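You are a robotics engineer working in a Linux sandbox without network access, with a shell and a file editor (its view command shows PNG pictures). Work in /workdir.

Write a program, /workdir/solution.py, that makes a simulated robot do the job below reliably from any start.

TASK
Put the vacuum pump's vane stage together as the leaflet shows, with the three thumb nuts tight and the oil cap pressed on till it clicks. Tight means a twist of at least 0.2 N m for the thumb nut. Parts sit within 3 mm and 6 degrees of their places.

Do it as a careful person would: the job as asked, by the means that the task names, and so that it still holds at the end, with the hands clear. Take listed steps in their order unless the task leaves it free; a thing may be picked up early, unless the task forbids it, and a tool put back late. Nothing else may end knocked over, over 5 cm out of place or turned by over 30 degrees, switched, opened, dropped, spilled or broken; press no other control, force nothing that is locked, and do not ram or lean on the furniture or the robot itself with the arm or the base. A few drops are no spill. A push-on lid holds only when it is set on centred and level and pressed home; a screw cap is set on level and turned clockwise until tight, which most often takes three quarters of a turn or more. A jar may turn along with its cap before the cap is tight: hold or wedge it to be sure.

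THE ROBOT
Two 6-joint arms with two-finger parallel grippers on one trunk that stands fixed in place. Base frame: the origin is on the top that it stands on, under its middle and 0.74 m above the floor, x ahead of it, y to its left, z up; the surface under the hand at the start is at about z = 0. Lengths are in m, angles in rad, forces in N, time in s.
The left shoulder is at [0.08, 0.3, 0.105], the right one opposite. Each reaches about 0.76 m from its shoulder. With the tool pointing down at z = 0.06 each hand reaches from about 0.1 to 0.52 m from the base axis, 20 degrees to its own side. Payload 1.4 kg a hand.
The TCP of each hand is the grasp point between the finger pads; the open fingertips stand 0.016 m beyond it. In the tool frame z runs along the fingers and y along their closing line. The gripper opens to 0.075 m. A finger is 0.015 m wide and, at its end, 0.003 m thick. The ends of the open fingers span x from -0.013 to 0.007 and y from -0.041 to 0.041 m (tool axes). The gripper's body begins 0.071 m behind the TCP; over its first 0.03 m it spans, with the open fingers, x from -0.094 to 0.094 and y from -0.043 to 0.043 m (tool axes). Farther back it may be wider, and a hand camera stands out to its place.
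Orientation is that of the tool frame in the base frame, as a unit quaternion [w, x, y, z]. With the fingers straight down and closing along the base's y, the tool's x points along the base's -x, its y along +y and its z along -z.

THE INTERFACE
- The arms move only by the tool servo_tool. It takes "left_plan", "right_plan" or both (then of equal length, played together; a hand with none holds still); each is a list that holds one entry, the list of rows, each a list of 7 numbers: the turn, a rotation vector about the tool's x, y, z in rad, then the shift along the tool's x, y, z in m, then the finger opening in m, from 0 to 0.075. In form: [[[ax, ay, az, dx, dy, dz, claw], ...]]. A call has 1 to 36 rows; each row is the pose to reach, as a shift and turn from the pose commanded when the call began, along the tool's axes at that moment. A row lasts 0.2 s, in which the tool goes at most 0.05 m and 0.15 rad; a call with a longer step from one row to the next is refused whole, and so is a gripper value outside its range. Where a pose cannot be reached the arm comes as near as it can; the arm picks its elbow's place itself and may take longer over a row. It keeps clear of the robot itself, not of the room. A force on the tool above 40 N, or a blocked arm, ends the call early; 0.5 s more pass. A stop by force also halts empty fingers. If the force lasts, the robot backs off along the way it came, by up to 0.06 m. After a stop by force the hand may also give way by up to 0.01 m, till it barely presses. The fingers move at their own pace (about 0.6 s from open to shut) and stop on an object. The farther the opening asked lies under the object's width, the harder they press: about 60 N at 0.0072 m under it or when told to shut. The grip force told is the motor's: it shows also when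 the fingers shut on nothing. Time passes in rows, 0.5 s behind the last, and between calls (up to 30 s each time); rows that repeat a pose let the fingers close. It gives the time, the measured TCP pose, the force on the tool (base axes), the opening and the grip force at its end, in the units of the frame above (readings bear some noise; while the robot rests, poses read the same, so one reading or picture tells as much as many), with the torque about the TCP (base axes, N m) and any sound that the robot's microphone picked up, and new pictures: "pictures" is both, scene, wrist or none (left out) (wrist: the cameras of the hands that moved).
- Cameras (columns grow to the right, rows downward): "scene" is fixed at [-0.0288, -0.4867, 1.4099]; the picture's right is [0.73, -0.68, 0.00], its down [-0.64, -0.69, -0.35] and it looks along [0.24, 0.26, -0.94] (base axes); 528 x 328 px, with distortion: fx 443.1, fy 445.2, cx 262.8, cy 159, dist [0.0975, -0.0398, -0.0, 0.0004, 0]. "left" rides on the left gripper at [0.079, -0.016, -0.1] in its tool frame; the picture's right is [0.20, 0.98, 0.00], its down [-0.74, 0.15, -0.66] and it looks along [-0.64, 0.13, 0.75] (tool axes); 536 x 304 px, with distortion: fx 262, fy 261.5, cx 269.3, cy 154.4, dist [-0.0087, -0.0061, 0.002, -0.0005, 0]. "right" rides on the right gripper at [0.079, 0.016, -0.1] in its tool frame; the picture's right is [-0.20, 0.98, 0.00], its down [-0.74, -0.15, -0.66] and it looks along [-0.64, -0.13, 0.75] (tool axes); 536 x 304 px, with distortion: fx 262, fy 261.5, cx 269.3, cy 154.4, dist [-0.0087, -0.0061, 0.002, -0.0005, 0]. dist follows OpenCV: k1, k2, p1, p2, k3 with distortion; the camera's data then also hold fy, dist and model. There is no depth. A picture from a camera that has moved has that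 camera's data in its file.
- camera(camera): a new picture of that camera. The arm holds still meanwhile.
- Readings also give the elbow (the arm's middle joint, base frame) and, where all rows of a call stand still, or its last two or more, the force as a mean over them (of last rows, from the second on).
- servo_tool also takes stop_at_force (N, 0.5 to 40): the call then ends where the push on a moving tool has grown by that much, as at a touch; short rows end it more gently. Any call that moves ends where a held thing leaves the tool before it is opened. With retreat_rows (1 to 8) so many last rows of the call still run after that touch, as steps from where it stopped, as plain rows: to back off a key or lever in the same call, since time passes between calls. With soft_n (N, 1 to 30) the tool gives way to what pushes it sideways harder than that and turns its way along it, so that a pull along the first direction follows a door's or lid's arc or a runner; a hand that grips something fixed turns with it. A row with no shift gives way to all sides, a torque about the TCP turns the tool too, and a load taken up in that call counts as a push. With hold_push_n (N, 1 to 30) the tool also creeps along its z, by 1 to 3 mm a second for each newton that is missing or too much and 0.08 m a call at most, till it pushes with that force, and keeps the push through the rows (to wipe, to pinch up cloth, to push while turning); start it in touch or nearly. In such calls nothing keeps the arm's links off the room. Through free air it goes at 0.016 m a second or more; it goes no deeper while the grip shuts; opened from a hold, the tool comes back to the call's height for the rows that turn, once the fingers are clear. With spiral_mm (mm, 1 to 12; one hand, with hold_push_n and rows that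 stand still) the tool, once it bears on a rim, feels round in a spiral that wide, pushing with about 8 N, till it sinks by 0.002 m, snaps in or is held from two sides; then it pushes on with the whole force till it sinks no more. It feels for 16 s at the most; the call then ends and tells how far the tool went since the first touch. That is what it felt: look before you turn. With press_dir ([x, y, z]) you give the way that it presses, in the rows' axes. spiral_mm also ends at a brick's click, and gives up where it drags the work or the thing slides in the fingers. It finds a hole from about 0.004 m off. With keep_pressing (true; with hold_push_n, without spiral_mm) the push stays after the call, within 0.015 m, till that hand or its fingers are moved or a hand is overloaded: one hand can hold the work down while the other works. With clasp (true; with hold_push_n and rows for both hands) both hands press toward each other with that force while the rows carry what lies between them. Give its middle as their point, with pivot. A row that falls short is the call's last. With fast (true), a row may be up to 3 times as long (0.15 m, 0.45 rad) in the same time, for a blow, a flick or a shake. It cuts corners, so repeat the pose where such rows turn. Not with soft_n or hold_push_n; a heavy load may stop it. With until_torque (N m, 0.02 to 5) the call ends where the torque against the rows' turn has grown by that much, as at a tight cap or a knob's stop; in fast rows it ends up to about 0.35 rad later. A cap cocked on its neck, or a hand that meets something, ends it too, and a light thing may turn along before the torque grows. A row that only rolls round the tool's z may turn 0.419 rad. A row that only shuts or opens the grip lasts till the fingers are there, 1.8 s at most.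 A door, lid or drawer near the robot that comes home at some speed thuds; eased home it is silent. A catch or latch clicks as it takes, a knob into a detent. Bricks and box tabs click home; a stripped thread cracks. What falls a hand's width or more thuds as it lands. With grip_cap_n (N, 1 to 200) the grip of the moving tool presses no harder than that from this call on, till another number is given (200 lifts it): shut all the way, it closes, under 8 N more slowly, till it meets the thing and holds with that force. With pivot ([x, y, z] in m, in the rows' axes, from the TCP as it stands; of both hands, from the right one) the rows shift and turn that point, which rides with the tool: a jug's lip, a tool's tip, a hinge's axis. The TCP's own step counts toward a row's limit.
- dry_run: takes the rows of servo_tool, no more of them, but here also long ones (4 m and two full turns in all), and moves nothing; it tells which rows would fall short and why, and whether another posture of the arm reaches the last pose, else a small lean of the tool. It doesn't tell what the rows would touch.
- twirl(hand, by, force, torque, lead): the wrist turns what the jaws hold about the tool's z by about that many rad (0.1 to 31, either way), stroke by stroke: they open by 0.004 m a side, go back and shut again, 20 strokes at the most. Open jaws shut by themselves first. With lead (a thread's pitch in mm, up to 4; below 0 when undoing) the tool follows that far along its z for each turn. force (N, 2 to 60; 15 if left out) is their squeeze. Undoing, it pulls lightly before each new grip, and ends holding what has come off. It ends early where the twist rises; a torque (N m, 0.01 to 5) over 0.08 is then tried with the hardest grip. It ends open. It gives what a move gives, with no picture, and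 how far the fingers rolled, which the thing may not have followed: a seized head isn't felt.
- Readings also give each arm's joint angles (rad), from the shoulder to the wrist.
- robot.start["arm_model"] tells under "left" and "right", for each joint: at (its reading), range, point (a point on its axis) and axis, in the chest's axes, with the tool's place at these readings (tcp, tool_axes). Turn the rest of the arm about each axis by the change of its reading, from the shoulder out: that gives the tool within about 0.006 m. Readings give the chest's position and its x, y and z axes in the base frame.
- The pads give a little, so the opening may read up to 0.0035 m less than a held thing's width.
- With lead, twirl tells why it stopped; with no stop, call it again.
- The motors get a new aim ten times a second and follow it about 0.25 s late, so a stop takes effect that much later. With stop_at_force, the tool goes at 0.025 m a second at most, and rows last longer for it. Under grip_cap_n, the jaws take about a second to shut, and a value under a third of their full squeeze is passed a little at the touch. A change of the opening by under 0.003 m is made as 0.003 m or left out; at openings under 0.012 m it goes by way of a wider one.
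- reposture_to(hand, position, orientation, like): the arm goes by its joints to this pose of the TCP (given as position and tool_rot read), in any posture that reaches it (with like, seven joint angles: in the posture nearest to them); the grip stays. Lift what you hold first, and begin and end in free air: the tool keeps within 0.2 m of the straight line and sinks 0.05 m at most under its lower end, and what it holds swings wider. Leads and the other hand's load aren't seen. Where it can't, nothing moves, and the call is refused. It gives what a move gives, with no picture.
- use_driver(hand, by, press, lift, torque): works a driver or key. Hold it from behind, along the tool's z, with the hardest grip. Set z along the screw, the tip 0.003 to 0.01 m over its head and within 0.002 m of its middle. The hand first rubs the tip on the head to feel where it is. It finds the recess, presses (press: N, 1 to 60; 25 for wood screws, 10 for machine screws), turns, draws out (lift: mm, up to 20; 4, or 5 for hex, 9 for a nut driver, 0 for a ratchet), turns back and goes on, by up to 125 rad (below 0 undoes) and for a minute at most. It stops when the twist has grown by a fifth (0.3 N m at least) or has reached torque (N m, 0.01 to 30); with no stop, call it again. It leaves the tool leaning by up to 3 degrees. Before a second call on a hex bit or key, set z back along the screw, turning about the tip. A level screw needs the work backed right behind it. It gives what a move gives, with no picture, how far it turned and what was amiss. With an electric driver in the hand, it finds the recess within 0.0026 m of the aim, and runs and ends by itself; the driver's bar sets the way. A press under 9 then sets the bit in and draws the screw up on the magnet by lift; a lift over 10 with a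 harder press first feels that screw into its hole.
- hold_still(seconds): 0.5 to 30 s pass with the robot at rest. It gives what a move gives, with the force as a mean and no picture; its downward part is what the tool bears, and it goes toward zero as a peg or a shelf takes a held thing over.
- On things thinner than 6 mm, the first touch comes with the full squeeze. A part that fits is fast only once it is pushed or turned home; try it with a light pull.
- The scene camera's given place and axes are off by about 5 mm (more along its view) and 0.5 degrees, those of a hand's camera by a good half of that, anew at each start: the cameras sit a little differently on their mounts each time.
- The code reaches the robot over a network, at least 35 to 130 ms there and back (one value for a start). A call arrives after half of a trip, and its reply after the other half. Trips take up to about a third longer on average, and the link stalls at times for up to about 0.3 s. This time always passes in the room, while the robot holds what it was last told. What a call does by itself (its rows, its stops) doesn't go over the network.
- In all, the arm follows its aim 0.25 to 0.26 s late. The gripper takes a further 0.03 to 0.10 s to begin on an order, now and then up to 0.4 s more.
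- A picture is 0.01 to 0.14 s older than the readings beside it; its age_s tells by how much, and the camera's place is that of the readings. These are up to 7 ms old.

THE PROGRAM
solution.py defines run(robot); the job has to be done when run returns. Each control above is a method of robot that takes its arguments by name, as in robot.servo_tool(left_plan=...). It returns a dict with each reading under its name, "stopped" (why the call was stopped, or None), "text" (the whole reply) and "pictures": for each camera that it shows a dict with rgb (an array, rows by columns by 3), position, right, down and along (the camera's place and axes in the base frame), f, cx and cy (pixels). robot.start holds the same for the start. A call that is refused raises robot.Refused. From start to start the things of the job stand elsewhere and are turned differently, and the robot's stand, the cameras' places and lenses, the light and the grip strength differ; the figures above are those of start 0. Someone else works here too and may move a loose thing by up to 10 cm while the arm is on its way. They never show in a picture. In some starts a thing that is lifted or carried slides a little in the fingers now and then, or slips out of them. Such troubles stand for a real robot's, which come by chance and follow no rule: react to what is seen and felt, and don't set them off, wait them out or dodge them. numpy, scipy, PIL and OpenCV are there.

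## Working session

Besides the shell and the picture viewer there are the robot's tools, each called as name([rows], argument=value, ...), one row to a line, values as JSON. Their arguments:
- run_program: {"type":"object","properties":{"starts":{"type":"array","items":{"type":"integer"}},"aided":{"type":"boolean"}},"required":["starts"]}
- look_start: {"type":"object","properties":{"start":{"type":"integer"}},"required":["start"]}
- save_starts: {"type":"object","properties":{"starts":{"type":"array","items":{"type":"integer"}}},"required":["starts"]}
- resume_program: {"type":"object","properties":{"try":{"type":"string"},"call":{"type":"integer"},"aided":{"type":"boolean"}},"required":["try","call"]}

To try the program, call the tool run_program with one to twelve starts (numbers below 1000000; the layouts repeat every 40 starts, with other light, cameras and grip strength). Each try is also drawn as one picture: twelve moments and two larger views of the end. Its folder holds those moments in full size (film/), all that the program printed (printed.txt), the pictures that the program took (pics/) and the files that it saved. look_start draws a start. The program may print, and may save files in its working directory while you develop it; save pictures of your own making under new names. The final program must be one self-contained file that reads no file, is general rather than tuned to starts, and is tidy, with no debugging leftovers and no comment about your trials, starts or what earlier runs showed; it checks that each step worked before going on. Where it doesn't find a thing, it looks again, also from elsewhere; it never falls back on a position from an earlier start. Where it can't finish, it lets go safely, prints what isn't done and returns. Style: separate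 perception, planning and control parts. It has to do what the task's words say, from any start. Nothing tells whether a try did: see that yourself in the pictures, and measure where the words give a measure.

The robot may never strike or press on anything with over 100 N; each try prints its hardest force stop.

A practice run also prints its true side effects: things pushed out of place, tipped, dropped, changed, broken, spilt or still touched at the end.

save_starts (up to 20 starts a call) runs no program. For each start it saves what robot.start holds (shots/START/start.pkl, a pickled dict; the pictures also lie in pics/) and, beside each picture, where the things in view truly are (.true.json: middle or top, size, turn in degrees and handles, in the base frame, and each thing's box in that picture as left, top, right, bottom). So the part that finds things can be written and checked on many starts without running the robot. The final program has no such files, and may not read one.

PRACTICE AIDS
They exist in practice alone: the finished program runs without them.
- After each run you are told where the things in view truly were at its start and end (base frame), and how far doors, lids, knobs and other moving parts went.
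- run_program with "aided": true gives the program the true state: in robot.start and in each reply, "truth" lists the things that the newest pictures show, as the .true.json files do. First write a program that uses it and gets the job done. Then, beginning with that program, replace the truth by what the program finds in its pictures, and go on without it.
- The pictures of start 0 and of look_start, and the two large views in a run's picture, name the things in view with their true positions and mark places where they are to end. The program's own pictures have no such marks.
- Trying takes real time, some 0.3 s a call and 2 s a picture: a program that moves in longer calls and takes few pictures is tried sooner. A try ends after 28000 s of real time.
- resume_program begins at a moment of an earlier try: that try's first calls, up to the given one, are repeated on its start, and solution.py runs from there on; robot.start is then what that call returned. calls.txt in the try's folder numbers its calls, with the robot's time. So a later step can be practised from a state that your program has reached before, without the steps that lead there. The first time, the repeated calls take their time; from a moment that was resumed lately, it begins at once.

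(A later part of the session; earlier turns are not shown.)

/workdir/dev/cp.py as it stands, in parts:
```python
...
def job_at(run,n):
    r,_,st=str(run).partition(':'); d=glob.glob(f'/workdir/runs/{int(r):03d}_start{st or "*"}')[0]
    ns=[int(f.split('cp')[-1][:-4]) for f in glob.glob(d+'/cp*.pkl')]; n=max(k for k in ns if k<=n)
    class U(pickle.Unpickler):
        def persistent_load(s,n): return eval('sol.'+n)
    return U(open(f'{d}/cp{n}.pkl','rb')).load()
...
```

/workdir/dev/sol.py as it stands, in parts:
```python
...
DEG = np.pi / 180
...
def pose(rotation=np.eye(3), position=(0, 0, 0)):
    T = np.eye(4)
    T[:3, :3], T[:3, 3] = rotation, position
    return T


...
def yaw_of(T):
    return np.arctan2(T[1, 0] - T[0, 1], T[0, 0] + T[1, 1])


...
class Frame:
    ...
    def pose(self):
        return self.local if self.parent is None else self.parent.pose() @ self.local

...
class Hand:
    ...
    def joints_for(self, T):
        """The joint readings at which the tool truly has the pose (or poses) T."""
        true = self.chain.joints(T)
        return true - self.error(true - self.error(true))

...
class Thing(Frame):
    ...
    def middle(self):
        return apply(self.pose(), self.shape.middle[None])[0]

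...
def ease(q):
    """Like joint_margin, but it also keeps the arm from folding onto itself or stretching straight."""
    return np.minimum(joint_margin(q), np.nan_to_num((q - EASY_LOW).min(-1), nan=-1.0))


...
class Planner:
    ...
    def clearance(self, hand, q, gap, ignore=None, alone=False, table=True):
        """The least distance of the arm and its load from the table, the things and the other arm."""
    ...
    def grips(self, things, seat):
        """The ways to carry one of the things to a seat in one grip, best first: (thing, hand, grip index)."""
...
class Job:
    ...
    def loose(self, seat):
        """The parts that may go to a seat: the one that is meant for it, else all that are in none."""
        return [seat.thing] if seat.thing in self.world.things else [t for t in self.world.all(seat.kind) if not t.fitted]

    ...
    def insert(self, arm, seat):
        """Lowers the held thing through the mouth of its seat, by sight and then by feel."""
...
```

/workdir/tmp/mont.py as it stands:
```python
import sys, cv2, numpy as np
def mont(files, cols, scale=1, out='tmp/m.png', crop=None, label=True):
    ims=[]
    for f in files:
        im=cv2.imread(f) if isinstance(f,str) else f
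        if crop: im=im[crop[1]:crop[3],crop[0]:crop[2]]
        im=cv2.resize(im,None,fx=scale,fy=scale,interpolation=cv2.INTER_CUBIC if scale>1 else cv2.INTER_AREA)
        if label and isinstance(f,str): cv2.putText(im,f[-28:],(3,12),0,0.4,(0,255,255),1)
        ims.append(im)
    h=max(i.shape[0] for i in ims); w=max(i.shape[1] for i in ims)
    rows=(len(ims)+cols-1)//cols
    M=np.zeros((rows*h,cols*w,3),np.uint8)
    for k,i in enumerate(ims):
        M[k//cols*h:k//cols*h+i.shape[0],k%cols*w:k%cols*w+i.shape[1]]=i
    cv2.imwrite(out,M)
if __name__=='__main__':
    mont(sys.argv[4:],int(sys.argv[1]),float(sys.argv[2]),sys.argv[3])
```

run_program(starts=[23,34,10,13,15,16,17,20], aided=true)

```text
start 23: the program ran to its end; ended at 1133 s after 550 calls; force stops 0; side effects: none; picture: runs/028_start23/film.png
truly, at the start (base frame, m): dowel pin middle [0.38, 0.182, 0.021], turned -90.0 degrees; slotted rotor middle [0.224, 0.177, 0.014], turned -79.0 degrees; stator ring middle [0.403, 0.024, 0.014], turned -9.0 degrees; vane middle [0.23, -0.333, 0.018], turned 0.0 degrees; vane middle [0.23, -0.371, 0.018], turned 0.0 degrees; vane middle [0.23, -0.409, 0.018], turned 0.0 degrees; vane middle [0.23, -0.447, 0.018], turned 0.0 degrees; end cover middle [0.406, -0.317, 0.016], turned -75.0 degrees; thumb nut middle [0.14, -0.149, 0.011], turned 159.0 degrees; thumb nut middle [0.131, -0.331, 0.011], turned 91.0 degrees; thumb nut middle [0.378, -0.146, 0.011], turned 47.0 degrees; oil cap middle [0.186, -0.01, 0.008], turned -86.0 degrees; oil can middle [0.66, 0.35, 0.093], turned -75.0 degrees; leaflet middle [0.605, -0.326, 0.133], turned -95.0 degrees
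truly, at the end (base frame, m): dowel pin middle [0.324, -0.109, 0.057], turned 180.0 degrees; stator ring middle [0.309, -0.15, 0.066], turned -90.0 degrees; end cover middle [0.31, -0.149, 0.096], turned -90.0 degrees; thumb nut middle [0.347, -0.15, 0.099], turned -152.0 degrees; thumb nut middle [0.131, -0.331, 0.011], turned 91.0 degrees; thumb nut middle [0.277, -0.109, 0.099], turned -127.0 degrees; oil cap middle [0.186, -0.01, 0.008], turned -86.0 degrees; leaflet middle [0.605, -0.326, 0.133], turned -95.0 degrees
thumb nut: the fingers do not get to it
thumb nut: no grip on it is left to try
thumb nut: there is no way to grip it
thumb nut: no grip on it is left to try
thumb nut: there is no way to grip it
thumb nut: no grip on it is left to try
thumb nut: there is no way to grip it
thumb nut: no grip on it is left to try
thumb nut: there is no way to grip it
thumb nut: no grip on it is left to try
thumb nut: there is no way to grip it
thumb nut: no grip on it is left to try
thumb nut: there is no way to grip it
^^^^^^^^^^^^^^^^^^^^^^^^
  File "solution.py", line 1726, in persist
    raise Impasse(f"{name}: giving up")
<run_path>.Impasse: thumb nut: giving up

Not done: 1 x thumb nut, 1 x oil cap.

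start 34: the program ran to its end; ended at 1084 s after 487 calls; force stops 0; side effects: none; picture: runs/028_start34/film.png
truly, at the start (base frame, m): slotted rotor middle [0.103, -0.163, 0.014], turned -80.0 degrees; stator ring middle [0.341, -0.096, 0.014], turned 63.0 degrees; vane middle [0.23, -0.483, 0.018], turned 0.0 degrees; vane middle [0.23, -0.521, 0.018], turned 0.0 degrees; vane middle [0.23, -0.559, 0.018], turned 0.0 degrees; vane middle [0.23, -0.597, 0.018], turned 0.0 degrees; end cover middle [0.343, -0.498, 0.016], turned 132.0 degrees; thumb nut middle [0.064, -0.478, 0.011], turned -69.0 degrees; thumb nut middle [0.147, -0.28, 0.011], turned 28.0 degrees; oil cap middle [0.433, -0.252, 0.008], turned 34.0 degrees; leaflet middle [0.583, -0.426, 0.133], turned -84.0 degrees; oil can middle [0.66, 0.2, 0.093], turned -75.0 degrees
truly, at the end (base frame, m): stator ring middle [0.309, -0.3, 0.066], turned -90.0 degrees; end cover middle [0.295, -0.291, 0.096], turned 30.0 degrees; thumb nut middle [0.277, -0.259, 0.099], turned 96.0 degrees; thumb nut middle [0.347, -0.3, 0.099], turned -168.0 degrees; thumb nut middle [0.147, -0.28, 0.011], turned 28.0 degrees; oil cap middle [0.433, -0.252, 0.008], turned 34.0 degrees; leaflet middle [0.583, -0.426, 0.133], turned -84.0 degrees
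thumb nut: the fingers do not get to it
thumb nut: no grip on it is left to try
thumb nut: no grip on it is left to try
thumb nut: there is no way to grip it
thumb nut: the fingers do not get to it
thumb nut: no grip on it is left to try
thumb nut: no grip on it is left to try
thumb nut: there is no way to grip it
thumb nut: the fingers do not get to it
thumb nut: no grip on it is left to try
thumb nut: no grip on it is left to try
thumb nut: there is no way to grip it
^^^^^^^^^^^^^^^^^^^^^^^^
  File "solution.py", line 1726, in persist
    raise Impasse(f"{name}: giving up")
<run_path>.Impasse: thumb nut: giving up

Not done: 1 x thumb nut, 1 x oil cap.

start 10: the program ran to its end; ended at 1366 s after 554 calls; force stops 0; side effects: none; picture: runs/028_start10/film.png
truly, at the start (base frame, m): dowel pin middle [0.38, 0.332, 0.021], turned -90.0 degrees; dowel pin middle [0.38, 0.288, 0.021], turned -90.0 degrees; stator ring middle [0.132, -0.109, 0.014], turned -56.0 degrees; vane middle [0.23, -0.183, 0.018], turned 0.0 degrees; vane middle [0.23, -0.221, 0.018], turned 0.0 degrees; vane middle [0.23, -0.259, 0.018], turned 0.0 degrees; vane middle [0.23, -0.297, 0.018], turned 0.0 degrees; end cover middle [0.357, -0.324, 0.016], turned 172.0 degrees; thumb nut middle [0.446, 0.012, 0.011], turned 88.0 degrees; thumb nut middle [0.176, 0.039, 0.011], turned -175.0 degrees; thumb nut middle [0.441, -0.066, 0.011], turned -95.0 degrees; oil cap middle [0.372, 0.178, 0.008], turned 14.0 degrees; leaflet middle [0.615, -0.166, 0.133], turned -95.0 degrees; oil can middle [0.66, 0.5, 0.093], turned -75.0 degrees; parts bin middle [0.62, -0.58, 0.063], turned -92.0 degrees
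truly, at the end (base frame, m): dowel pin middle [0.323, 0.041, 0.057], turned -179.0 degrees; stator ring middle [0.309, 0.0, 0.066], turned -90.0 degrees; end cover middle [0.31, 0.001, 0.095], turned -90.0 degrees; thumb nut middle [0.277, 0.041, 0.099], turned 128.0 degrees; thumb nut middle [0.347, 0.0, 0.099], turned 125.0 degrees; thumb nut middle [0.277, -0.041, 0.099], turned -127.0 degrees; oil cap middle [0.3, 0.001, 0.11], turned -124.0 degrees
The vane stage is together, the nuts are tight and the cap is on.

start 13: the program ran to its end; ended at 434 s after 172 calls; force stops 0; side effects: none; picture: runs/028_start13/film.png
truly, at the start (base frame, m): dowel pin middle [0.38, 0.232, 0.021], turned -90.0 degrees; dowel pin middle [0.38, 0.188, 0.021], turned -90.0 degrees; slotted rotor middle [0.512, 0.162, 0.014], turned 57.0 degrees; stator ring middle [0.206, 0.092, 0.014], turned 128.0 degrees; vane middle [0.23, -0.359, 0.018], turned 0.0 degrees; end cover middle [0.403, -0.422, 0.016], turned 123.0 degrees; thumb nut middle [0.185, -0.112, 0.011], turned 36.0 degrees; thumb nut middle [0.404, -0.177, 0.011], turned 119.0 degrees; thumb nut middle [0.318, -0.301, 0.011], turned 126.0 degrees; oil cap middle [0.403, 0.107, 0.008], turned 106.0 degrees; leaflet middle [0.633, -0.299, 0.133], turned -93.0 degrees; oil can middle [0.66, 0.4, 0.093], turned -75.0 degrees
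truly, at the end (base frame, m): dowel pin middle [0.324, -0.141, 0.057], turned -46.0 degrees; dowel pin middle [0.323, -0.059, 0.057], turned -1.0 degrees; slotted rotor middle [0.297, -0.1, 0.066], turned -1.0 degrees; stator ring middle [0.309, -0.1, 0.066], turned -90.0 degrees; vane middle [0.229, -0.287, 0.015], turned -27.0 degrees; vane middle [0.28, -0.1, 0.066], turned 179.0 degrees; vane middle [0.297, -0.081, 0.066], turned 89.0 degrees; vane middle [0.315, -0.1, 0.066], turned 0.0 degrees; end cover middle [0.403, -0.422, 0.016], turned 123.0 degrees; thumb nut middle [0.185, -0.112, 0.011], turned 36.0 degrees; thumb nut middle [0.404, -0.177, 0.011], turned 119.0 degrees; thumb nut middle [0.318, -0.301, 0.011], turned 126.0 degrees; oil cap middle [0.403, 0.107, 0.008], turned 106.0 degrees
vane: its place is out of reach
vane: its place is out of reach
vane: there is no way to grip it
vane: there is no way to grip it
vane: there is no way to grip it
vane: there is no way to grip it
vane: there is no way to grip it
vane: there is no way to grip it
vane: there is no way to grip it
vane: there is no way to grip it
vane: there is no way to grip it
vane: there is no way to grip it
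vane: there is no way to grip it
vane: there is no way to grip it
~^^^^^^^^^^^^^^^^^^^^^^^^^^^^
  File "solution.py", line 1726, in persist
    raise Impasse(f"{name}: giving up")
<run_path>.Impasse: vane: giving up

Not done: 1 x vane, 1 x end cover, 3 x thumb nut, 1 x oil cap.

start 15: the program ran to its end; ended at 1281 s after 507 calls; force stops 0; side effects: none; picture: runs/028_start15/film.png
truly, at the start (base frame, m): dowel pin middle [0.38, 0.232, 0.021], turned -90.0 degrees; dowel pin middle [0.38, 0.188, 0.021], turned -90.0 degrees; slotted rotor middle [0.241, 0.167, 0.014], turned -34.0 degrees; stator ring middle [0.445, 0.028, 0.014], turned 21.0 degrees; end cover middle [0.333, -0.379, 0.016], turned 37.0 degrees; thumb nut middle [0.303, 0.07, 0.011], turned 20.0 degrees; thumb nut middle [0.251, 0.013, 0.011], turned -127.0 degrees; thumb nut middle [0.174, -0.026, 0.011], turned -141.0 degrees; oil cap middle [0.465, -0.139, 0.008], turned -6.0 degrees; leaflet middle [0.618, -0.306, 0.133], turned -88.0 degrees; oil can middle [0.66, 0.4, 0.093], turned -75.0 degrees
truly, at the end (base frame, m): dowel pin middle [0.323, -0.059, 0.057], turned -136.0 degrees; slotted rotor middle [0.297, -0.1, 0.066], turned 0.0 degrees; stator ring middle [0.309, -0.1, 0.066], turned -90.0 degrees; vane middle [0.297, -0.119, 0.066], turned 91.0 degrees; vane middle [0.314, -0.1, 0.066], turned -1.0 degrees; vane middle [0.278, -0.1, 0.066], turned -1.0 degrees; vane middle [0.297, -0.082, 0.066], turned 91.0 degrees; end cover middle [0.296, -0.108, 0.095], turned 150.0 degrees; thumb nut middle [0.277, -0.059, 0.099], turned 114.0 degrees; thumb nut middle [0.277, -0.141, 0.099], turned 154.0 degrees; thumb nut middle [0.347, -0.1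, 0.099], turned 46.0 degrees; oil cap middle [0.3, -0.099, 0.11], turned -63.0 degrees; leaflet middle [0.618, -0.306, 0.133], turned -88.0 degrees
The vane stage is together, the nuts are tight and the cap is on.

start 16: the program ran to its end; ended at 1368 s after 604 calls; force stops 0; side effects: none; picture: runs/028_start16/film.png
truly, at the start (base frame, m): dowel pin middle [0.38, 0.232, 0.021], turned -90.0 degrees; dowel pin middle [0.38, 0.188, 0.021], turned -90.0 degrees; slotted rotor middle [0.205, 0.102, 0.014], turned -97.0 degrees; stator ring middle [0.536, 0.094, 0.014], turned 25.0 degrees; vane middle [0.23, -0.283, 0.018], turned 0.0 degrees; vane middle [0.23, -0.321, 0.018], turned 0.0 degrees; vane middle [0.23, -0.359, 0.018], turned 0.0 degrees; vane middle [0.23, -0.397, 0.018], turned 0.0 degrees; end cover middle [0.333, -0.392, 0.016], turned 130.0 degrees; thumb nut middle [0.415, -0.262, 0.011], turned -23.0 degrees; thumb nut middle [0.185, -0.015, 0.011], turned -85.0 degrees; oil cap middle [0.099, 0.155, 0.008], turned -140.0 degrees; leaflet middle [0.552, -0.33, 0.133], turned -92.0 degrees; oil can middle [0.66, 0.4, 0.093], turned -75.0 degrees
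truly, at the end (base frame, m): dowel pin middle [0.323, -0.059, 0.057], turned -31.0 degrees; slotted rotor middle [0.297, -0.1, 0.066], turned -90.0 degrees; stator ring middle [0.309, -0.1, 0.066], turned -90.0 degrees; vane middle [0.317, -0.1, 0.066], turned 0.0 degrees; vane middle [0.297, -0.119, 0.066], turned -90.0 degrees; vane middle [0.278, -0.1, 0.066], turned 0.0 degrees; vane middle [0.297, -0.08, 0.066], turned 90.0 degrees; end cover middle [0.295, -0.108, 0.095], turned 150.0 degrees; thumb nut middle [0.277, -0.059, 0.099], turned -68.0 degrees; thumb nut middle [0.277, -0.141, 0.099], turned 71.0 degrees; thumb nut middle [0.347, -0.1, 0.099], turned 87.0 degrees; oil cap middle [0.3, -0.099, 0.11], turned 60.0 degrees; leaflet middle [0.552, -0.33, 0.133], turned -92.0 degrees
The vane stage is together, the nuts are tight and the cap is on.

start 17: the program ran to its end; ended at 1289 s after 518 calls; force stops 0; side effects: none; picture: runs/028_start17/film.png
truly, at the start (base frame, m): dowel pin middle [0.38, 0.232, 0.021], turned -90.0 degrees; dowel pin middle [0.38, 0.188, 0.021], turned -90.0 degrees; slotted rotor middle [0.291, 0.284, 0.014], turned 27.0 degrees; stator ring middle [0.252, 0.097, 0.014], turned -86.0 degrees; end cover middle [0.338, -0.535, 0.016], turned 130.0 degrees; thumb nut middle [0.41, 0.003, 0.011], turned -79.0 degrees; thumb nut middle [0.415, -0.114, 0.011], turned -138.0 degrees; thumb nut middle [0.425, -0.046, 0.011], turned 113.0 degrees; oil cap middle [0.13, -0.087, 0.008], turned 132.0 degrees; leaflet middle [0.571, -0.259, 0.133], turned -91.0 degrees; oil can middle [0.66, 0.4, 0.093], turned -75.0 degrees
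truly, at the end (base frame, m): dowel pin middle [0.324, -0.141, 0.057], turned 136.0 degrees; dowel pin middle [0.324, -0.059, 0.057], turned 136.0 degrees; slotted rotor middle [0.297, -0.1, 0.066], turned -90.0 degrees; stator ring middle [0.309, -0.1, 0.066], turned -90.0 degrees; vane middle [0.297, -0.079, 0.066], turned 90.0 degrees; vane middle [0.279, -0.1, 0.066], turned -1.0 degrees; vane middle [0.315, -0.1, 0.066], turned 0.0 degrees; vane middle [0.297, -0.118, 0.066], turned 90.0 degrees; end cover middle [0.295, -0.108, 0.095], turned 150.0 degrees; thumb nut middle [0.347, -0.1, 0.099], turned -143.0 degrees; thumb nut middle [0.277, -0.141, 0.099], turned 94.0 degrees; thumb nut middle [0.277, -0.059, 0.099], turned 43.0 degrees; oil cap middle [0.3, -0.099, 0.11], turned 106.0 degrees; leaflet middle [0.571, -0.259, 0.133], turned -91.0 degrees
The vane stage is together, the nuts are tight and the cap is on.

start 20: the program ran to its end; ended at 1590 s after 655 calls; force stops 0; side effects: none; picture: runs/028_start20/film.png
truly, at the start (base frame, m): dowel pin middle [0.38, 0.432, 0.021], turned -90.0 degrees; dowel pin middle [0.38, 0.388, 0.021], turned -90.0 degrees; slotted rotor middle [0.412, 0.516, 0.014], turned -1.0 degrees; stator ring middle [0.149, 0.072, 0.014], turned 169.0 degrees; end cover middle [0.342, -0.16, 0.016], turned -4.0 degrees; thumb nut middle [0.141, -0.177, 0.011], turned -18.0 degrees; thumb nut middle [0.194, -0.019, 0.011], turned -92.0 degrees; thumb nut middle [0.324, -0.035, 0.011], turned 150.0 degrees; oil cap middle [0.308, 0.489, 0.008], turned 104.0 degrees; leaflet middle [0.585, -0.164, 0.133], turned -82.0 degrees; parts bin middle [0.62, -0.48, 0.063], turned -92.0 degrees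; oil can middle [0.66, 0.6, 0.093], turned -75.0 degrees
truly, at the end (base frame, m): dowel pin middle [0.323, 0.141, 0.057], turned -122.0 degrees; stator ring middle [0.309, 0.1, 0.066], turned -90.0 degrees; end cover middle [0.296, 0.109, 0.096], turned 30.0 degrees; thumb nut middle [0.277, 0.059, 0.099], turned -96.0 degrees; thumb nut middle [0.347, 0.1, 0.099], turned 122.0 degrees; thumb nut middle [0.277, 0.141, 0.099], turned 136.0 degrees; oil cap middle [0.3, 0.101, 0.11], turned 87.0 degrees
The vane stage is together, the nuts are tight and the cap is on.
```

```bash
cd /workdir && N=14 dev/rep 28
```

```text
== start10 calls 554 done 15 spirals 3 tamps 0 | 0.44 0.44 0.43 0.52 0.60 
== start13 calls 172 done 8 spirals 2 tamps 0 | 
[136] TROUBLE its place is out of reach
[138] gap 0.0 F [-0.3, 0.1, -1.8] stopped in row 6 (right hand): the held thing left the tool; the commanded pose is now the measured one {'stopped in
[146] TROUBLE its place is out of reach
[167] TROUBLE there is no way to grip it
[169] TROUBLE there is no way to grip it
[170] TROUBLE there is no way to grip it
[170] TROUBLE there is no way to grip it
[170] TROUBLE there is no way to grip it
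[170] TROUBLE there is no way to grip it
[170] TROUBLE there is no way to grip it
[170] TROUBLE there is no way to grip it
[170] TROUBLE there is no way to grip it
[170] TROUBLE there is no way to grip it
[170] TROUBLE there is no way to grip it
== start15 calls 507 done 15 spirals 2 tamps 0 | 0.49 0.47 0.59 0.62 0.50 
== start16 calls 604 done 15 spirals 3 tamps 0 | 0.49 0.24 0.47 0.47 0.43 0.57 
[580] gap 0.0381 F [-0.5, 0.4, 1.4] {'right hand out of reach, approached as far as the arm can': "row 11 (row 11: the arm would meet the robot's body
[582] gap 0.0381 F [0.3, -0.9, 1.0] {'right hand out of reach, approached as far as the arm can': "row 3 (row 3: the arm would meet the robot's body; 
[584] gap 0.0381 F [0.9, -0.6, 0.3] {'right hand out of reach, approached as far as the arm can': "row 1 (row 1: the arm would meet the robot's body; 
[586] gap 0.0381 F [0.9, 1.2, 0.1] {'right hand out of reach, approached as far as the arm can': "row 7 (row 7: the arm would meet the robot's body; s
[587] REFUSED reposture_to it found no way there; nothing moved
[589] gap 0.0208 F [-0.1, 0.6, 0.1] {'right hand out of reach, approached as far as the arm can': "row 1 (row 1: the arm would meet the robot's body; 
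[590] REFUSED reposture_to it found no way there; nothing moved
== start17 calls 518 done 15 spirals 4 tamps 0 | 0.43 0.45 0.51 0.60 0.46 
== start20 calls 655 done 15 spirals 9 tamps 0 | 0.50 0.29 0.45 0.54 0.55 0.56 
[496] MOVED thumb nut
== start23 calls 550 done 12 spirals 2 tamps 0 | 0.43 0.28 0.43 
[366] MOVED thumb nut
[385] TROUBLE the fingers do not get to it
[512] TROUBLE no grip on it is left to try
[513] TROUBLE there is no way to grip it
[520] TROUBLE no grip on it is left to try
[520] TROUBLE there is no way to grip it
[527] TROUBLE no grip on it is left to try
[527] TROUBLE there is no way to grip it
[534] TROUBLE no grip on it is left to try
[534] TROUBLE there is no way to grip it
[541] TROUBLE no grip on it is left to try
[541] TROUBLE there is no way to grip it
[548] TROUBLE no grip on it is left to try
[548] TROUBLE there is no way to grip it
== start34 calls 487 done 12 spirals 4 tamps 0 | 0.34 0.44 0.53 
[391] gap 0.0365 F [-0.2, 0.8, 6.6] {'right hand out of reach, approached as far as the arm can': "row 5 (row 5: the arm would meet the robot's body; 
[397] gap 0.0362 F [0.7, 1.9, 4.5] {'right hand out of reach, approached as far as the arm can': "row 2 (row 2: the arm would meet the robot's body; s
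[399] gap 0.0362 F [0.1, 0.9, 4.7] {'right hand out of reach, approached as far as the arm can': "row 2 (row 2: the arm would meet the robot's body; s
[399] TROUBLE the fingers do not get to it
[408] TROUBLE no grip on it is left to try
[418] TROUBLE no grip on it is left to try
[418] TROUBLE there is no way to grip it
[428] gap 0.0362 F [0.2, 1.6, 4.2] {'right hand out of reach, approached as far as the arm can': "row 2 (row 2: the arm would meet the robot's body; s
[430] gap 0.0362 F [-0.1, 2.8, 5.1] {'right hand out of reach, approached as far as the arm can': "row 2 (row 2: the arm would meet the robot's body; 
[432] gap 0.0362 F [0.0, 1.5, 4.0] {'right hand out of reach, approached as far as the arm can': "row 2 (row 2: the arm would meet the robot's body; s
[432] TROUBLE the fingers do not get to it
[441] TROUBLE no grip on it is left to try
[450] TROUBLE no grip on it is left to try
[450] TROUBLE there is no way to grip it
```

```bash
cd /workdir && dev/tr 28:23 360 392 | cut -c1-210 | head -70
```

```text
[360] wring 66 0.43 0.34
[362] stroke 0.43 [ 1.9  0.7 -0. ] [-0.   1.1 -1. ]
[364] DONE thumb nut
[364] CHECKPOINT
[365]   dry every row is in reach
[365] grip thumb nut right yaw 0 pitch -10 -10 26
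[366] MOVED thumb nut
[368] found thumb nut 0.87 184 [ 364.8 -153.     9.5] [-0.01 -0.05  1.  ] 0
[370]   dry every row is in reach
[370] grip thumb nut right yaw -30 pitch -21 -20 26
[371] at grip [ 2.89 -3.   -1.02] [-12.99   8.39  40.04]
[373] at grip [ 1.29 -1.57 -1.41] [-10.17   9.44  37.45]
[375] at grip [ 2.16 -1.18 -4.71] [-10.35   9.38  38.34]
[377] at grip [ 1.84 -0.55 -1.59] [-11.71   8.79  38.25]
[379] at grip [ 0.89 -0.34  1.08] [-11.94   8.49  38.73]
[381] at grip [ 0.67 -0.14 -1.25] [-11.01   9.17  38.54]
[383] at grip [ 0.79 -0.11 -1.56] [-10.93   9.24  38.45]
[385] at grip [ 0.87 -0.09 -1.5 ] [-11.03   9.26  38.39]
[385] TROUBLE the fingers do not get to it
[389]   dry every row is in reach
[389] grip thumb nut right yaw -11 pitch -16 -20 26
[390] at grip [-0.51  0.54  0.09] [-7.41  1.87 25.6 ]
[391] at grip [0.02 0.11 0.45] [ 0.31  0.07 -0.16]
[392] gap 24.9 26.0
```

```bash
cd /workdir && dev/tr 28:23 495 520 | cut -c1-230 | head -50; cat dev/tr; cat dev/cp.py; cat dev/layouts.py | head -30
```

```text
[495] wring 17 0.34 0.24
[496] wring 19 0.33 0.23
[497] wring 21 0.4 0.26
[498] wring 22 0.44 0.29
[499] wring 23 0.35 0.3
[500] wring 24 0.33 0.26
[501] wring 26 0.43 0.34
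[503] stroke 0.43 [ 1.4  0.9 -0. ] [-0.7  1.   0.2]
[505] DONE thumb nut
[505] CHECKPOINT
[506]   dry right hand would fall short: row 33, 34, 35, 36 (row 33: the arm would meet the robot's body; short by 0.015 m and 0.157 rad; no c
[507]   dry right hand would fall short: row 33, 34, 35, 36 (row 33: the arm would meet the robot's body; short by 0.012 m and 0.14 rad; no cl
[508]   dry right hand would fall short: row 32, 33, 34, 35, 36 (row 32: the arm would meet the robot's body; short by 0.004 m and 0.035 rad; 
[509]   dry right hand would fall short: row 31, 32, 33, 34, 35, 36 (row 31: the arm would meet the robot's body; short by 0.006 m and 4.154 r
[510]   dry right hand would fall short: row 33, 34, 35, 36 (row 33: the arm would meet the robot's body; short by 0.005 m and 6.196 rad; no c
[511]   dry right hand would fall short: row 29, 32, 33, 34, 35, 36 (row 29: the arm would meet the robot's body; short by 0.005 m and 4.014 r
[512]   dry right hand would fall short: row 30, 31, 32, 33, 34, 35 (row 30: the arm would meet the robot's body; short by 0.004 m and 0.035 r
[512] TROUBLE no grip on it is left to try
[513] TROUBLE there is no way to grip it
[514]   dry right hand would fall short: row 33, 34, 35, 36 (row 33: the arm would meet the robot's body; short by 0.013 m and 0.122 rad; no c
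[515]   dry right hand would fall short: row 33, 34, 35, 36 (row 33: the arm would meet the robot's body; short by 0.007 m and 0.087 rad; no c
[516]   dry right hand would fall short: row 33, 34, 35, 36 (row 33: the arm would meet the robot's body; short by 0.01 m and 0.087 rad; no cl
[517]   dry right hand would fall short: row 31, 33, 34, 35, 36 (row 31: the arm would meet the robot's body; short by 0.005 m and 4.119 rad; 
[518]   dry right hand would fall short: row 33, 34, 35, 36 (row 33: the arm would meet the robot's body; short by 0.004 m and 6.178 rad; no c
[519]   dry right hand would fall short: row 29, 32, 33, 34, 35, 36 (row 29: the arm would meet the robot's body; short by 0.005 m and 3.997 r
[520]   dry right hand would fall short: row 31, 32, 33, 34, 35 (row 31: the arm would meet the robot's body; short by 0.012 m and 0.087 rad; 
[520] TROUBLE no grip on it is left to try
[520] TROUBLE there is no way to grip it
#!/bin/bash
# usage: tr run[:start] [from] [to] [v|m]
r=${1%%:*}; s=${1#*:}; [ "$s" = "$1" ] && s='*'
f=$(ls -d /workdir/runs/$(printf %03d $r)_start$s | head -1)/trace.txt
awk -F'[][]' -v a=${2:-0} -v b=${3:-99999} '/^\[[0-9]+\]/{n=$2} n>=a&&n<=b' $f | if [ "$4" = v ]; then cat; elif [ "$4" = m ]; then grep -v "     see "; else grep -v -e "     see " -e "servo_tool.*\]  $" -e reposture; fi | cut -c1-${COLS:-200}
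import sys,glob,pickle; sys.path.insert(0,'/workdir/dev')
from view import *
def job_at(run,n):
    r,_,st=str(run).partition(':'); d=glob.glob(f'/workdir/runs/{int(r):03d}_start{st or "*"}')[0]
    ns=[int(f.split('cp')[-1][:-4]) for f in glob.glob(d+'/cp*.pkl')]; n=max(k for k in ns if k<=n)
    class U(pickle.Unpickler):
        def persistent_load(s,n): return eval('sol.'+n)
    return U(open(f'{d}/cp{n}.pkl','rb')).load()
np.set_printoptions(precision=2,suppress=True,linewidth=200)
import json,numpy as np
Y0=[-.1,-.2,0,-.1,None,0,0,-.15,.2,-.05,0,-.05,.3,-.1,-.1,-.1,-.1,-.1,.3,.1,.1,-.2,-.1,-.15,-.1,0,0,-.05,0,.1,0,0,-.1,.1,-.3,0,-.05,0,-.1,-.2]
def layout(s):
    T={}
    for c in('scene','left','right'):
        for t in json.load(open(f'/workdir/shots/{s%40}/pics/000_{c}.true.json'))['things']: T[(t['name'],tuple(t['centre']))]=t
    return list(T.values())
```

```bash
cd /workdir && dev/tr 28:23 364 390 v | cut -c1-200 | head -90; cat dev/view.py
```

```text
[364]   servo_tool right rows 7 t 749.6 gap 0.0422 F [-0.4, 0.3, -0.3] M [0.01, -0.03, 0.01]  
[364] DONE thumb nut
[364] CHECKPOINT
[365]   dry every row is in reach
[365] grip thumb nut right yaw 0 pitch -10 -10 26
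[366]   servo_tool right rows 22 t 755.5 gap 0.0333 F [0.6, 0.8, 0.1] M [0.06, -0.02, 0.03]  
[366]      see pump base sup 0.89 len  372 chi   7.2 [-0.4  0.2 -0.1 -0.1 -0.5  0.9]
[366]      see end cover sup 0.86 len  206 chi   1.6 [-0.2  0.1  0.2  0.1 -0.1  0.1]
[366]      see stator ri sup 0.63 len  372 chi  50.6 [-0.6  1.5 -0.3 -0.6  0.8  0.1]
[366]      see thumb nut sup 0.53 len  326 chi  20.8 [-0.2  0.2  0.  -0.6  0.4  0.7]
[366] MOVED thumb nut
[367]   reposture_to right rows 0 t 756.8 gap 0.0333 F [-0.2, -0.1, 0.2] M [0.01, -0.02, -0.01]  
[368]   servo_tool right rows 24 t 762.2 gap 0.0 F [-1.2, -0.3, -0.9] M [-0.02, -0.01, 0.0]  
[368]      see pump base sup 0.88 len  956 chi   8.6 [ 0.1  0.5  0.3 -1.8  0.6 -0.1]
[368]      see end cover sup 0.76 len  544 chi   1.9 [ 0.1  0.   0.1  0.3 -0.1  0.2]
[368]      see stator ri sup 0.76 len  277 chi  14.9 [ 0.7 -0.2  0.2  0.1 -0.5 -0. ]
[368]      see thumb nut sup 0.83 len  126 chi   0.2 [ 0.1 -0.   0.   0.  -0.1  0. ]
[368] found thumb nut 0.87 184 [ 364.8 -153.     9.5] [-0.01 -0.05  1.  ] 0
[369]   reposture_to right rows 0 t 763.9 gap 0.0 F [0.5, -0.5, -0.8] M [-0.02, -0.02, 0.0]  
[370]   dry every row is in reach
[370] grip thumb nut right yaw -30 pitch -21 -20 26
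[371]   servo_tool right rows 28 t 770.4 gap 0.0333 F [0.2, -2.4, 4.1] M [-0.09, 0.03, 0.07]  
[371]      see pump base sup 0.93 len  325 chi  12.4 [-0.1  0.3  0.1  0.2  1.3 -1.2]
[371]      see end cover sup 0.71 len  421 chi   5.8 [-0.5 -0.1 -0.1 -0.1 -0.1 -0.4]
[371]      see stator ri sup 0.75 len  226 chi   9.5 [ 0.1 -0.3  0.3  0.  -0.2  0.3]
[371]      see thumb nut sup 0.59 len  288 chi   6.7 [ 0.2 -0.1  0.  -0.2 -0.1  0.1]
[371]      see thumb nut sup 0.76 len  140 chi   6.9 [-5.7 -3.   4.4  1.7 -3.1  2.2]
[371] at grip [ 2.89 -3.   -1.02] [-12.99   8.39  40.04]
[372]   reposture_to right rows 0 t 771.5 gap 0.0331 F [-0.3, 0.3, 1.8] M [0.0, 0.0, 0.01]  
[373]   servo_tool right rows 8 t 773.7 gap 0.0331 F [7.1, -3.4, 19.3] M [-0.27, 0.33, 0.15]  
[373]      see pump base sup 0.89 len  286 chi  37.8 [ 0.5 -0.1  0.5  0.9  1.9 -0. ]
[373]      see end cover sup 0.61 len  541 chi  55.5 [-0.   0.4 -0.1  0.8  0.  -1.1]
[373]      see stator ri sup 0.65 len  213 chi  16.6 [ 0.1  0.1 -0.3  0.5  0.  -0.5]
[373]      see thumb nut sup 0.48 len  298 chi   4.8 [-0.2  0.1  0.   0.1  0.3  0.2]
[373]      see thumb nut sup 0.78 len  146 chi  36.1 [-1.1 -0.4 -1.  -0.5 -1.6  0.3]
[373] at grip [ 1.29 -1.57 -1.41] [-10.17   9.44  37.45]
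[374]   reposture_to right rows 0 t 774.7 gap 0.0331 F [0.9, -0.7, 4.0] M [-0.09, 0.08, 0.0]  
[375]   servo_tool right rows 8 t 776.9 gap 0.0331 F [6.5, -4.3, 19.1] M [-0.25, 0.35, 0.14]  
[375]      see pump base sup 0.87 len  290 chi   5.6 [ 0.3  0.1  0.1  0.1  0.  -0.3]
[375]      see end cover sup 0.71 len  484 chi  24.8 [-0.7 -0.3 -0.  -0.5 -0.5 -1.3]
[375]      see stator ri sup 0.73 len  230 chi  11.6 [ 0.4 -0.  -0.2  0.2 -0.2 -0.3]
[375]      see thumb nut sup 0.59 len  304 chi  11.7 [-0.  -0.1 -0.  -0.4  0.3 -0.3]
[375]      see thumb nut sup 0.79 len  158 chi   8.0 [-0.3 -0.1  3.7  0.3  0.4  0.3]
[375] at grip [ 2.16 -1.18 -4.71] [-10.35   9.38  38.34]
[376]   reposture_to right rows 0 t 778.0 gap 0.0329 F [1.3, 0.6, 5.6] M [-0.12, 0.02, 0.06]  
[377]   servo_tool right rows 8 t 780.2 gap 0.0331 F [1.9, -4.6, 18.2] M [-0.3, 0.23, 0.07]  
[377]      see pump base sup 0.85 len  296 chi   4.5 [ 0.1  0.1  0.2 -0.   0.2 -0.6]
[377]      see end cover sup 0.72 len  459 chi   7.2 [-0.4 -0.2 -0.1 -0.1 -0.2 -0.7]
[377]      see stator ri sup 0.77 len  236 chi   4.3 [ 0.3 -0.   0.   0.1 -0.2 -0.2]
[377]      see thumb nut sup 0.60 len  302 chi   9.2 [-0.  -0.1 -0.  -0.4  0.2 -0.4]
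[377]      see thumb nut sup 0.79 len  128 chi   7.4 [-0.3 -0.1  0.3  0.2  0.4  0.1]
[377] at grip [ 1.84 -0.55 -1.59] [-11.71   8.79  38.25]
[378]   reposture_to right rows 0 t 781.2 gap 0.0331 F [0.4, -0.6, 4.7] M [-0.07, 0.04, 0.06]  
[379]   servo_tool right rows 8 t 783.4 gap 0.0331 F [5.2, -2.8, 19.4] M [-0.33, 0.3, 0.13]  
[379]      see pump base sup 0.89 len  306 chi  16.3 [-0.5  0.1 -0.2  0.3 -0.  -1.5]
[379]      see end cover sup 0.74 len  468 chi  14.2 [-0.2 -0.3 -0.  -0.3  0.1  0.2]
[379]      see stator ri sup 0.76 len  242 chi   3.6 [ 0.  -0.2  0.2  0.1  0.1  0. ]
[379]      see thumb nut sup 0.63 len  302 chi   3.6 [-0.  -0.1 -0.  -0.2  0.1 -0.1]
[379]      see thumb nut sup 0.74 len  126 chi  21.3 [ 0.1  0.2 -2.4  0.1  0.8  0.1]
[379] at grip [ 0.89 -0.34  1.08] [-11.94   8.49  38.73]
[380]   reposture_to right rows 0 t 784.5 gap 0.0331 F [2.0, -0.3, 5.0] M [-0.07, 0.06, 0.05]  
[381]   servo_tool right rows 8 t 786.7 gap 0.0331 F [6.8, -3.4, 20.8] M [-0.33, 0.33, 0.19]  
[381]      see pump base sup 0.90 len  305 chi   5.2 [-0.2  0.1 -0.1  0.4  0.4 -0.7]
[381]      see end cover sup 0.76 len  494 chi   5.5 [-0.  -0.1  0.1 -0.2 -0.1  0.2]
[381]      see stator ri sup 0.75 len  242 chi   1.3 [ 0.1 -0.1  0.1  0.   0.1 -0. ]
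[381]      see thumb nut sup 0.66 len  306 chi   5.3 [ 0.  -0.2 -0.  -0.2  0.1 -0.1]
[381]      see thumb nut sup 0.83 len  150 chi   9.4 [ 0.1  0.1  0.9 -0.   0.6  0.3]
[381] at grip [ 0.67 -0.14 -1.25] [-11.01   9.17  38.54]
[382]   reposture_to right rows 0 t 787.7 gap 0.0331 F [2.0, -0.3, 6.2] M [-0.11, 0.06, 0.02]  
[383]   servo_tool right rows 8 t 789.9 gap 0.0331 F [5.5, -3.9, 20.1] M [-0.36, 0.31, 0.15]  
[383]      see pump base sup 0.91 len  305 chi   5.2 [-0.2  0.1 -0.1  0.5  0.3 -0.8]
[383]      see end cover sup 0.77 len  497 chi   2.6 [-0.  -0.1  0.  -0.2 -0.1  0.1]
[383]      see stator ri sup 0.75 len  245 chi   0.9 [ 0.  -0.1  0.1  0.   0.1 -0.1]
[383]      see thumb nut sup 0.65 len  306 chi   4.2 [ 0.  -0.1 -0.  -0.2  0.1 -0.1]
[383]      see thumb nut sup 0.85 len  150 chi   6.2 [-0.1  0.1  0.3 -0.   0.4  0.3]
[383] at grip [ 0.79 -0.11 -1.56] [-10.93   9.24  38.45]
[384]   reposture_to right rows 0 t 790.9 gap 0.0331 F [0.9, 1.2, 5.1] M [-0.09, 0.08, 0.04]  
[385]   servo_tool right rows 8 t 793.1 gap 0.0331 F [5.7, -3.3, 19.9] M [-0.34, 0.3, 0.15]  
[385]      see pump base sup 0.91 len  300 chi   5.8 [-0.3  0.2  0.1  0.3  0.3 -0.8]
[385]      see end cover sup 0.74 len  502 chi   4.7 [-0.1 -0.1  0.2 -0.2  0.   0.2]
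[385]      see stator ri sup 0.75 len  241 chi   2.0 [ 0.  -0.1  0.1  0.   0.1  0. ]
[385]      see thumb nut sup 0.66 len  306 chi   2.2 [-0.  -0.1 -0.  -0.2  0.1 -0.1]
[385]      see thumb nut sup 0.84 len  148 chi   5.5 [-0.1  0.   0.3  0.   0.4  0.3]
[385] at grip [ 0.87 -0.09 -1.5 ] [-11.03   9.26  38.39]
[385] TROUBLE the fingers do not get to it
[386]   reposture_to right rows 0 t 794.2 gap 0.0331 F [1.2, -0.5, 4.3] M [-0.09, 0.06, 0.02]  
[387]   servo_tool right rows 7 t 796.2 gap 0.0331 F [1.4, -0.1, 1.0] M [0.01, 0.04, -0.02]  
[388]   servo_tool right rows 7 t 798.2 gap 0.0331 F [-1.1, -0.5, -1.4] M [0.03, -0.08, 0.0]  
[389]   dry every row is in reach
[389] grip thumb nut right yaw -11 pitch -16 -20 26
import sys,pickle; sys.path.insert(0,'/workdir/dev'); sys.path.insert(0,'/workdir/tmp')
from sol import *
import sol
from mont import mont
KIND={v.name:v for v in vars(sol).values() if isinstance(v,Kind)}
def load(run):
    import glob
    r,_,st=str(run).partition(':')
    import os
    d=glob.glob(f'/workdir/runs/{int(r):03d}_start{st or "*"}')[0]
    if os.path.exists(d+'/log.pkl'): return pickle.load(open(d+'/log.pkl','rb'))
    def items(f):
        f=open(f,'rb'); out=[]
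        while True:
            try: out.append(pickle.load(f))
            except Exception: return out
    LOG=items(d+'/calls.pkl'); LOG[0][1]['n0']=int(open(d+'/n0').read()) if os.path.exists(d+'/n0') else 0
    return LOG,items(d+'/events.pkl')
def picof(LOG,n):
    off=getattr(LOG,'off',0); P=LOG[n][2]['pictures']; h=[k for k in P if k!='scene'][0]; return P[h],h
def blockers(e):
    return [((KIND[n].shape if n else finger_shape(e['gap'],-.0164 if e['hand']=='left' else .0164)),P) for n,P in e['blockers']]
def show(LOG,EV,n,s=1.5,w=800,h=456,at=None,marks=True,n0=0,gamma=.8):
    p,hand=picof(LOG,n-n0); pic=Picture(p,48); c=np.array([268,152.])
    E=[e for e in EV if e['ev']=='sight' and e['n']==n]
    if at is not None:
        c=pic.project(apply(inverse(Hand(Belief(),hand).camera.local),np.array([[0,0,at]])))[0]
    M=np.array([[-s,0,w/2+c[0]*s],[0,-s,h/2+c[1]*s]],float)
    im=cv2.warpAffine((255*(p['rgb'][:,:,::-1]/255.)**gamma).astype(np.uint8),M,(w,h),flags=cv2.INTER_LANCZOS4)
    for e in E if marks else []:
        o=Outline(pic,KIND[e['name']].shape,e['fit'],blockers(e))
        col=(0,0,255) if e['support']<.45 else (0,255,255) if e['held'] else (0,200,0)
        for u in o.at(e['fit'])[0]@M[:,:2].T+M[:,2]: cv2.circle(im,(int(u[0]*4),int(u[1]*4)),3,col,-1,cv2.LINE_AA,2)
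    cv2.putText(im,str(n),(4,16),0,.55,(255,0,255),2); return im
if __name__=='__main__':
    import argparse
    a=argparse.ArgumentParser(); a.add_argument('run'); a.add_argument('ns',nargs='+',type=int); a.add_argument('-s',type=float,default=1.2); a.add_argument('-z',type=float); a.add_argument('-c',type=int,default=3); a.add_argument('-n',action='store_true'); a.add_argument('-W',type=int); a.add_argument('-H',type=int)
    a=a.parse_args(); LOG,EV=load(a.run); n0=LOG[0][1].get('n0',0)
    w,h=(int(536*a.s),int(304*a.s)) if a.z is None else (a.W or 520,a.H or 420)
    mont([show(LOG,EV,n,a.s,w,h,None if a.z is None else a.z*MM,not a.n,n0) for n in a.ns],a.c,1,'/workdir/tmp/a.png')
```

```bash
cd /workdir && python dev/view.py 28:23 366 368 371 385 -c 2 -s 1.3
```

```text
(no output)
```

View /workdir/tmp/a.png

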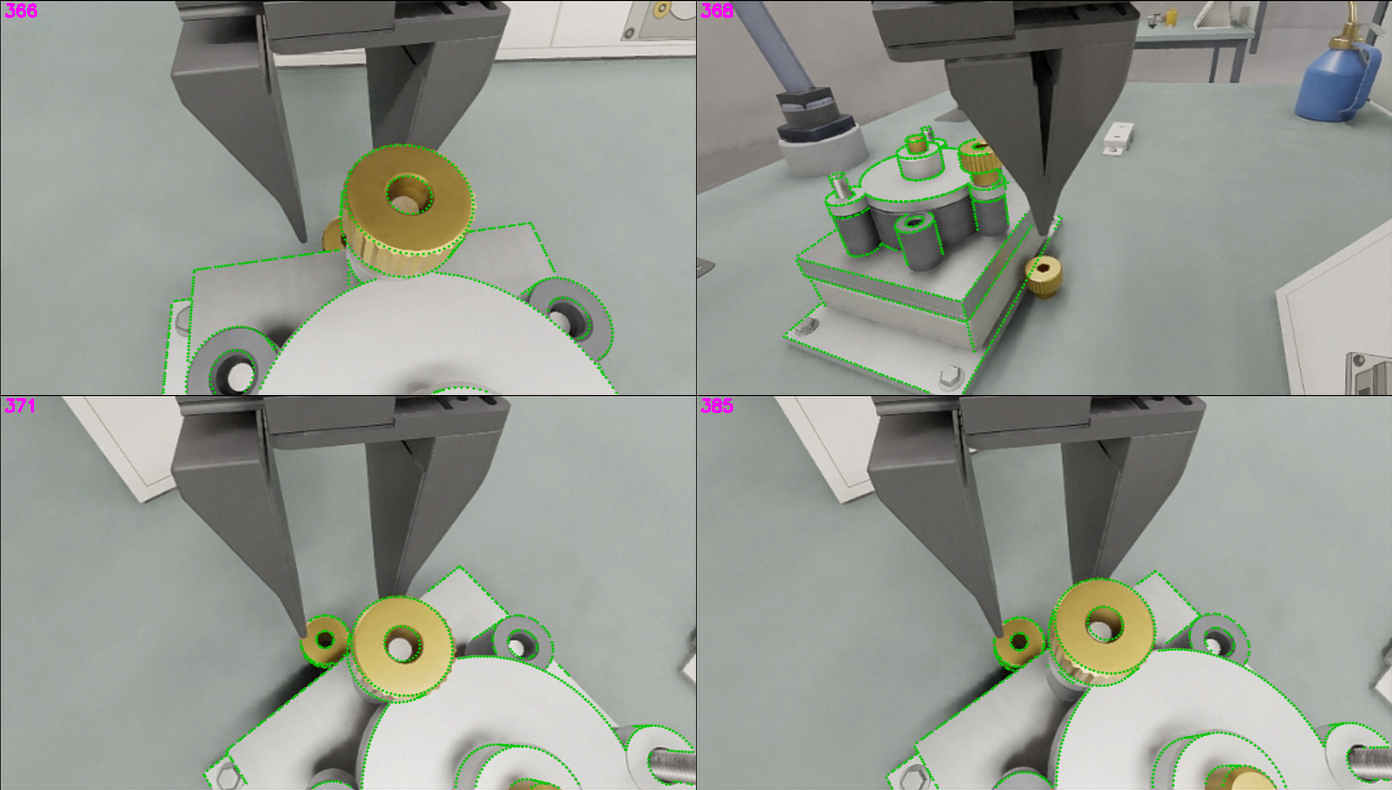

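```bash
cd /workdir; dev/tr 28:13 128 170 | cut -c1-190 | head -70
```

```text
[130] left None [0. 0. 0.] [0.  0.  2.9]
[130] DONE vane
[130] CHECKPOINT
[131]   dry every row is in reach
[131] grip vane right yaw 0 pitch -11 -10 6
[132] at grip [-0.51  0.71  0.42] [-3.59  0.68 29.57]
[134] at grip [0.09 0.08 0.04] [0.2  0.23 1.  ]
[135] gap 5.0 5.6
[136] in hand [-0.3  -0.07  1.95 -0.21 -0.    0.92]
[136] TROUBLE its place is out of reach
[138]   servo_tool right rows 7 t 346.3 gap 0.0 F [-0.3, 0.1, -1.8] M [-0.02, -0.03, 0.02] stopped in row 6 (right hand): the held thing left the tool; the commanded pose is now the measured
[140] found vane 0.82 86 [ 218.2 -288.7   16.1] [-0.48 -0.88 -0.01] -20
[141]   dry every row is in reach
[141] grip vane right yaw -1 pitch -11 -10 6
[142] at grip [-0.03  0.13 -0.41] [-5.87 -0.58 29.84]
[144] at grip [-0.06  0.07  0.15] [-0.3   0.46  0.7 ]
[145] gap 5.0 5.6
[146] in hand [-0.3  -0.69  1.91 -0.27  0.01  0.71]
[146] TROUBLE its place is out of reach
[149] presented [-0.1 -0.1  0.3] [-1.3  1.1 16.3]
[151] at 4 [-0.  -0.3  0. ] [-0.3 -0.6  3.4]
[152] at -2 [-0.1 -0.4 -0.2] [ 0.3 -0.3  1. ]
[155]   dry every row is in reach
[155] grip vane right yaw 97 pitch 10 10 6
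[156] at grip [-0.93 -0.07 -0.91] [ 4.49  3.56 31.67]
[158] at grip [ 0.27 -0.26  0.08] [-0.76  0.62  0.09]
[159] gap 5.0 5.6
[160] in hand [ 0.16  0.18  1.07 -1.66 -0.    0.15]
[161] presented [-0.5  0.8  0.4] [-2.1 -2.8 42.2]
[163] at 32 [ 0.1  0.3 -0.7] [-0.3 -0.3 33.3]
[164] at 21 [-0.  -0.2  0. ] [ 1.  -0.1 21. ]
[165] at 15 [ 0.1 -0.1  0. ] [ 0.6  0.2 15.5]
[167] left True [-0.1 -0.3 -0.2] [-0.1  0.   2.4]
[167] DONE vane
[167] CHECKPOINT
[167] TROUBLE there is no way to grip it
[169] TROUBLE there is no way to grip it
[170] TROUBLE there is no way to grip it
[170] TROUBLE there is no way to grip it
[170] TROUBLE there is no way to grip it
[170] TROUBLE there is no way to grip it
[170] TROUBLE there is no way to grip it
[170] TROUBLE there is no way to grip it
[170] TROUBLE there is no way to grip it
[170] TROUBLE there is no way to grip it
[170] TROUBLE there is no way to grip it
[170] TROUBLE there is no way to grip it
[170] Traceback (most recent call last):
  File "solution.py", line 2163, in dev_run
    job.complete(seat); job.log.append(seat); say('DONE',seat.kind.name);  checkpoint(job)
    ~~~~~~~~~~~~^^^^^^
  File "solution.py", line 1712, in complete
    self.persist(seat.kind.name, step, seat)
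    ~~~~~~~~~~~~^^^^^^^^^^^^^^^^^^^^^^^^^^^^
  File "solution.py", line 1726, in persist
    raise Impasse(f"{name}: giving up")
<run_path>.Impasse: vane: giving up
```

```bash
cd /workdir && python dev/view.py 28:13 132 135 136 140 145 146 -c 3 -s 1.0 2>&1 | tail -3
```

```text
    off=getattr(LOG,'off',0); P=LOG[n][2]['pictures']; h=[k for k in P if k!='scene'][0]; return P[h],h
                                                         ~~~~~~~~~~~~~~~~~~~~~~~~~~~~^^^
IndexError: list index out of range
```

```bash
cd /workdir && cat > tmp/c1.py <<'E'
import sys; sys.path.insert(0,'/workdir/dev')
from cp import *
job=job_at('28:13',130); w=job.world; p=job.planner
seats=list(job.seats()); seat=seats[len(job.log)]
print(seat.kind.name, seat.pose()[:3,3], yaw_of(seat.pose())/DEG)
for t in job.loose(seat): print(t.name,t.middle(),t.pose()[:3,2])
for t,h,k in p.grips(job.loose(seat),seat)[:6]:
    g=t.kind.grips[k]
    q=h.joints_for(seat.pose(seat.release)@t.kind.turns@g)
    print(h.name,k,t.middle(),ease(q),q, p.clearance(h,np.nan_to_num(q),t.kind.widths[k]+.005,t,alone=True)*1e3)
E
python tmp/c1.py; python dev/view.py 28:13 132 136 140 142 146 -c 3 -s 1.0 2>&1 | tail -3
```

```text
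vane [ 0.27 -0.1   0.05] 177.9623506242611
vane [ 0.22 -0.29  0.02] [0.01 0.01 1.  ]
vane [ 0.22 -0.32  0.02] [0.01 0.01 1.  ]
right 77 [ 0.22 -0.29  0.02] [ 0.2  -0.13] [[ 0.62  0.33  1.56  1.34  1.48  0.58]
 [ 0.99 -0.13  2.07  1.05  1.73 -2.19]] [3.82 3.82]
right 77 [ 0.22 -0.32  0.02] [ 0.2  -0.13] [[ 0.62  0.33  1.56  1.34  1.48  0.58]
 [ 0.99 -0.13  2.07  1.05  1.73 -2.19]] [3.82 3.82]
right 12 [ 0.22 -0.29  0.02] [-0.33  0.46] [[ 0.82  0.2   1.68  1.47  1.82  2.39]
 [ 0.72 -0.04  1.94  0.96  1.32 -0.85]] [4.02 3.99]
right 88 [ 0.22 -0.32  0.02] [ 0.46 -0.33] [[ 0.72 -0.04  1.94  0.96  1.32 -0.85]
 [ 0.82  0.2   1.68  1.47  1.82  2.39]] [3.99 4.02]
right 86 [ 0.22 -0.29  0.02] [ 0.34 -0.13] [[ 0.87  0.2   1.7   1.2   1.58 -0.73]
 [ 0.65 -0.04  1.95  1.18  1.58  2.19]] [3.56 3.55]
right 89 [ 0.22 -0.29  0.02] [ 0.36 -0.43] [[ 0.63 -0.14  2.06  0.84  1.17 -0.9 ]
 [ 0.88  0.34  1.54  1.64  1.9   2.49]] [4.12 4.15]
```

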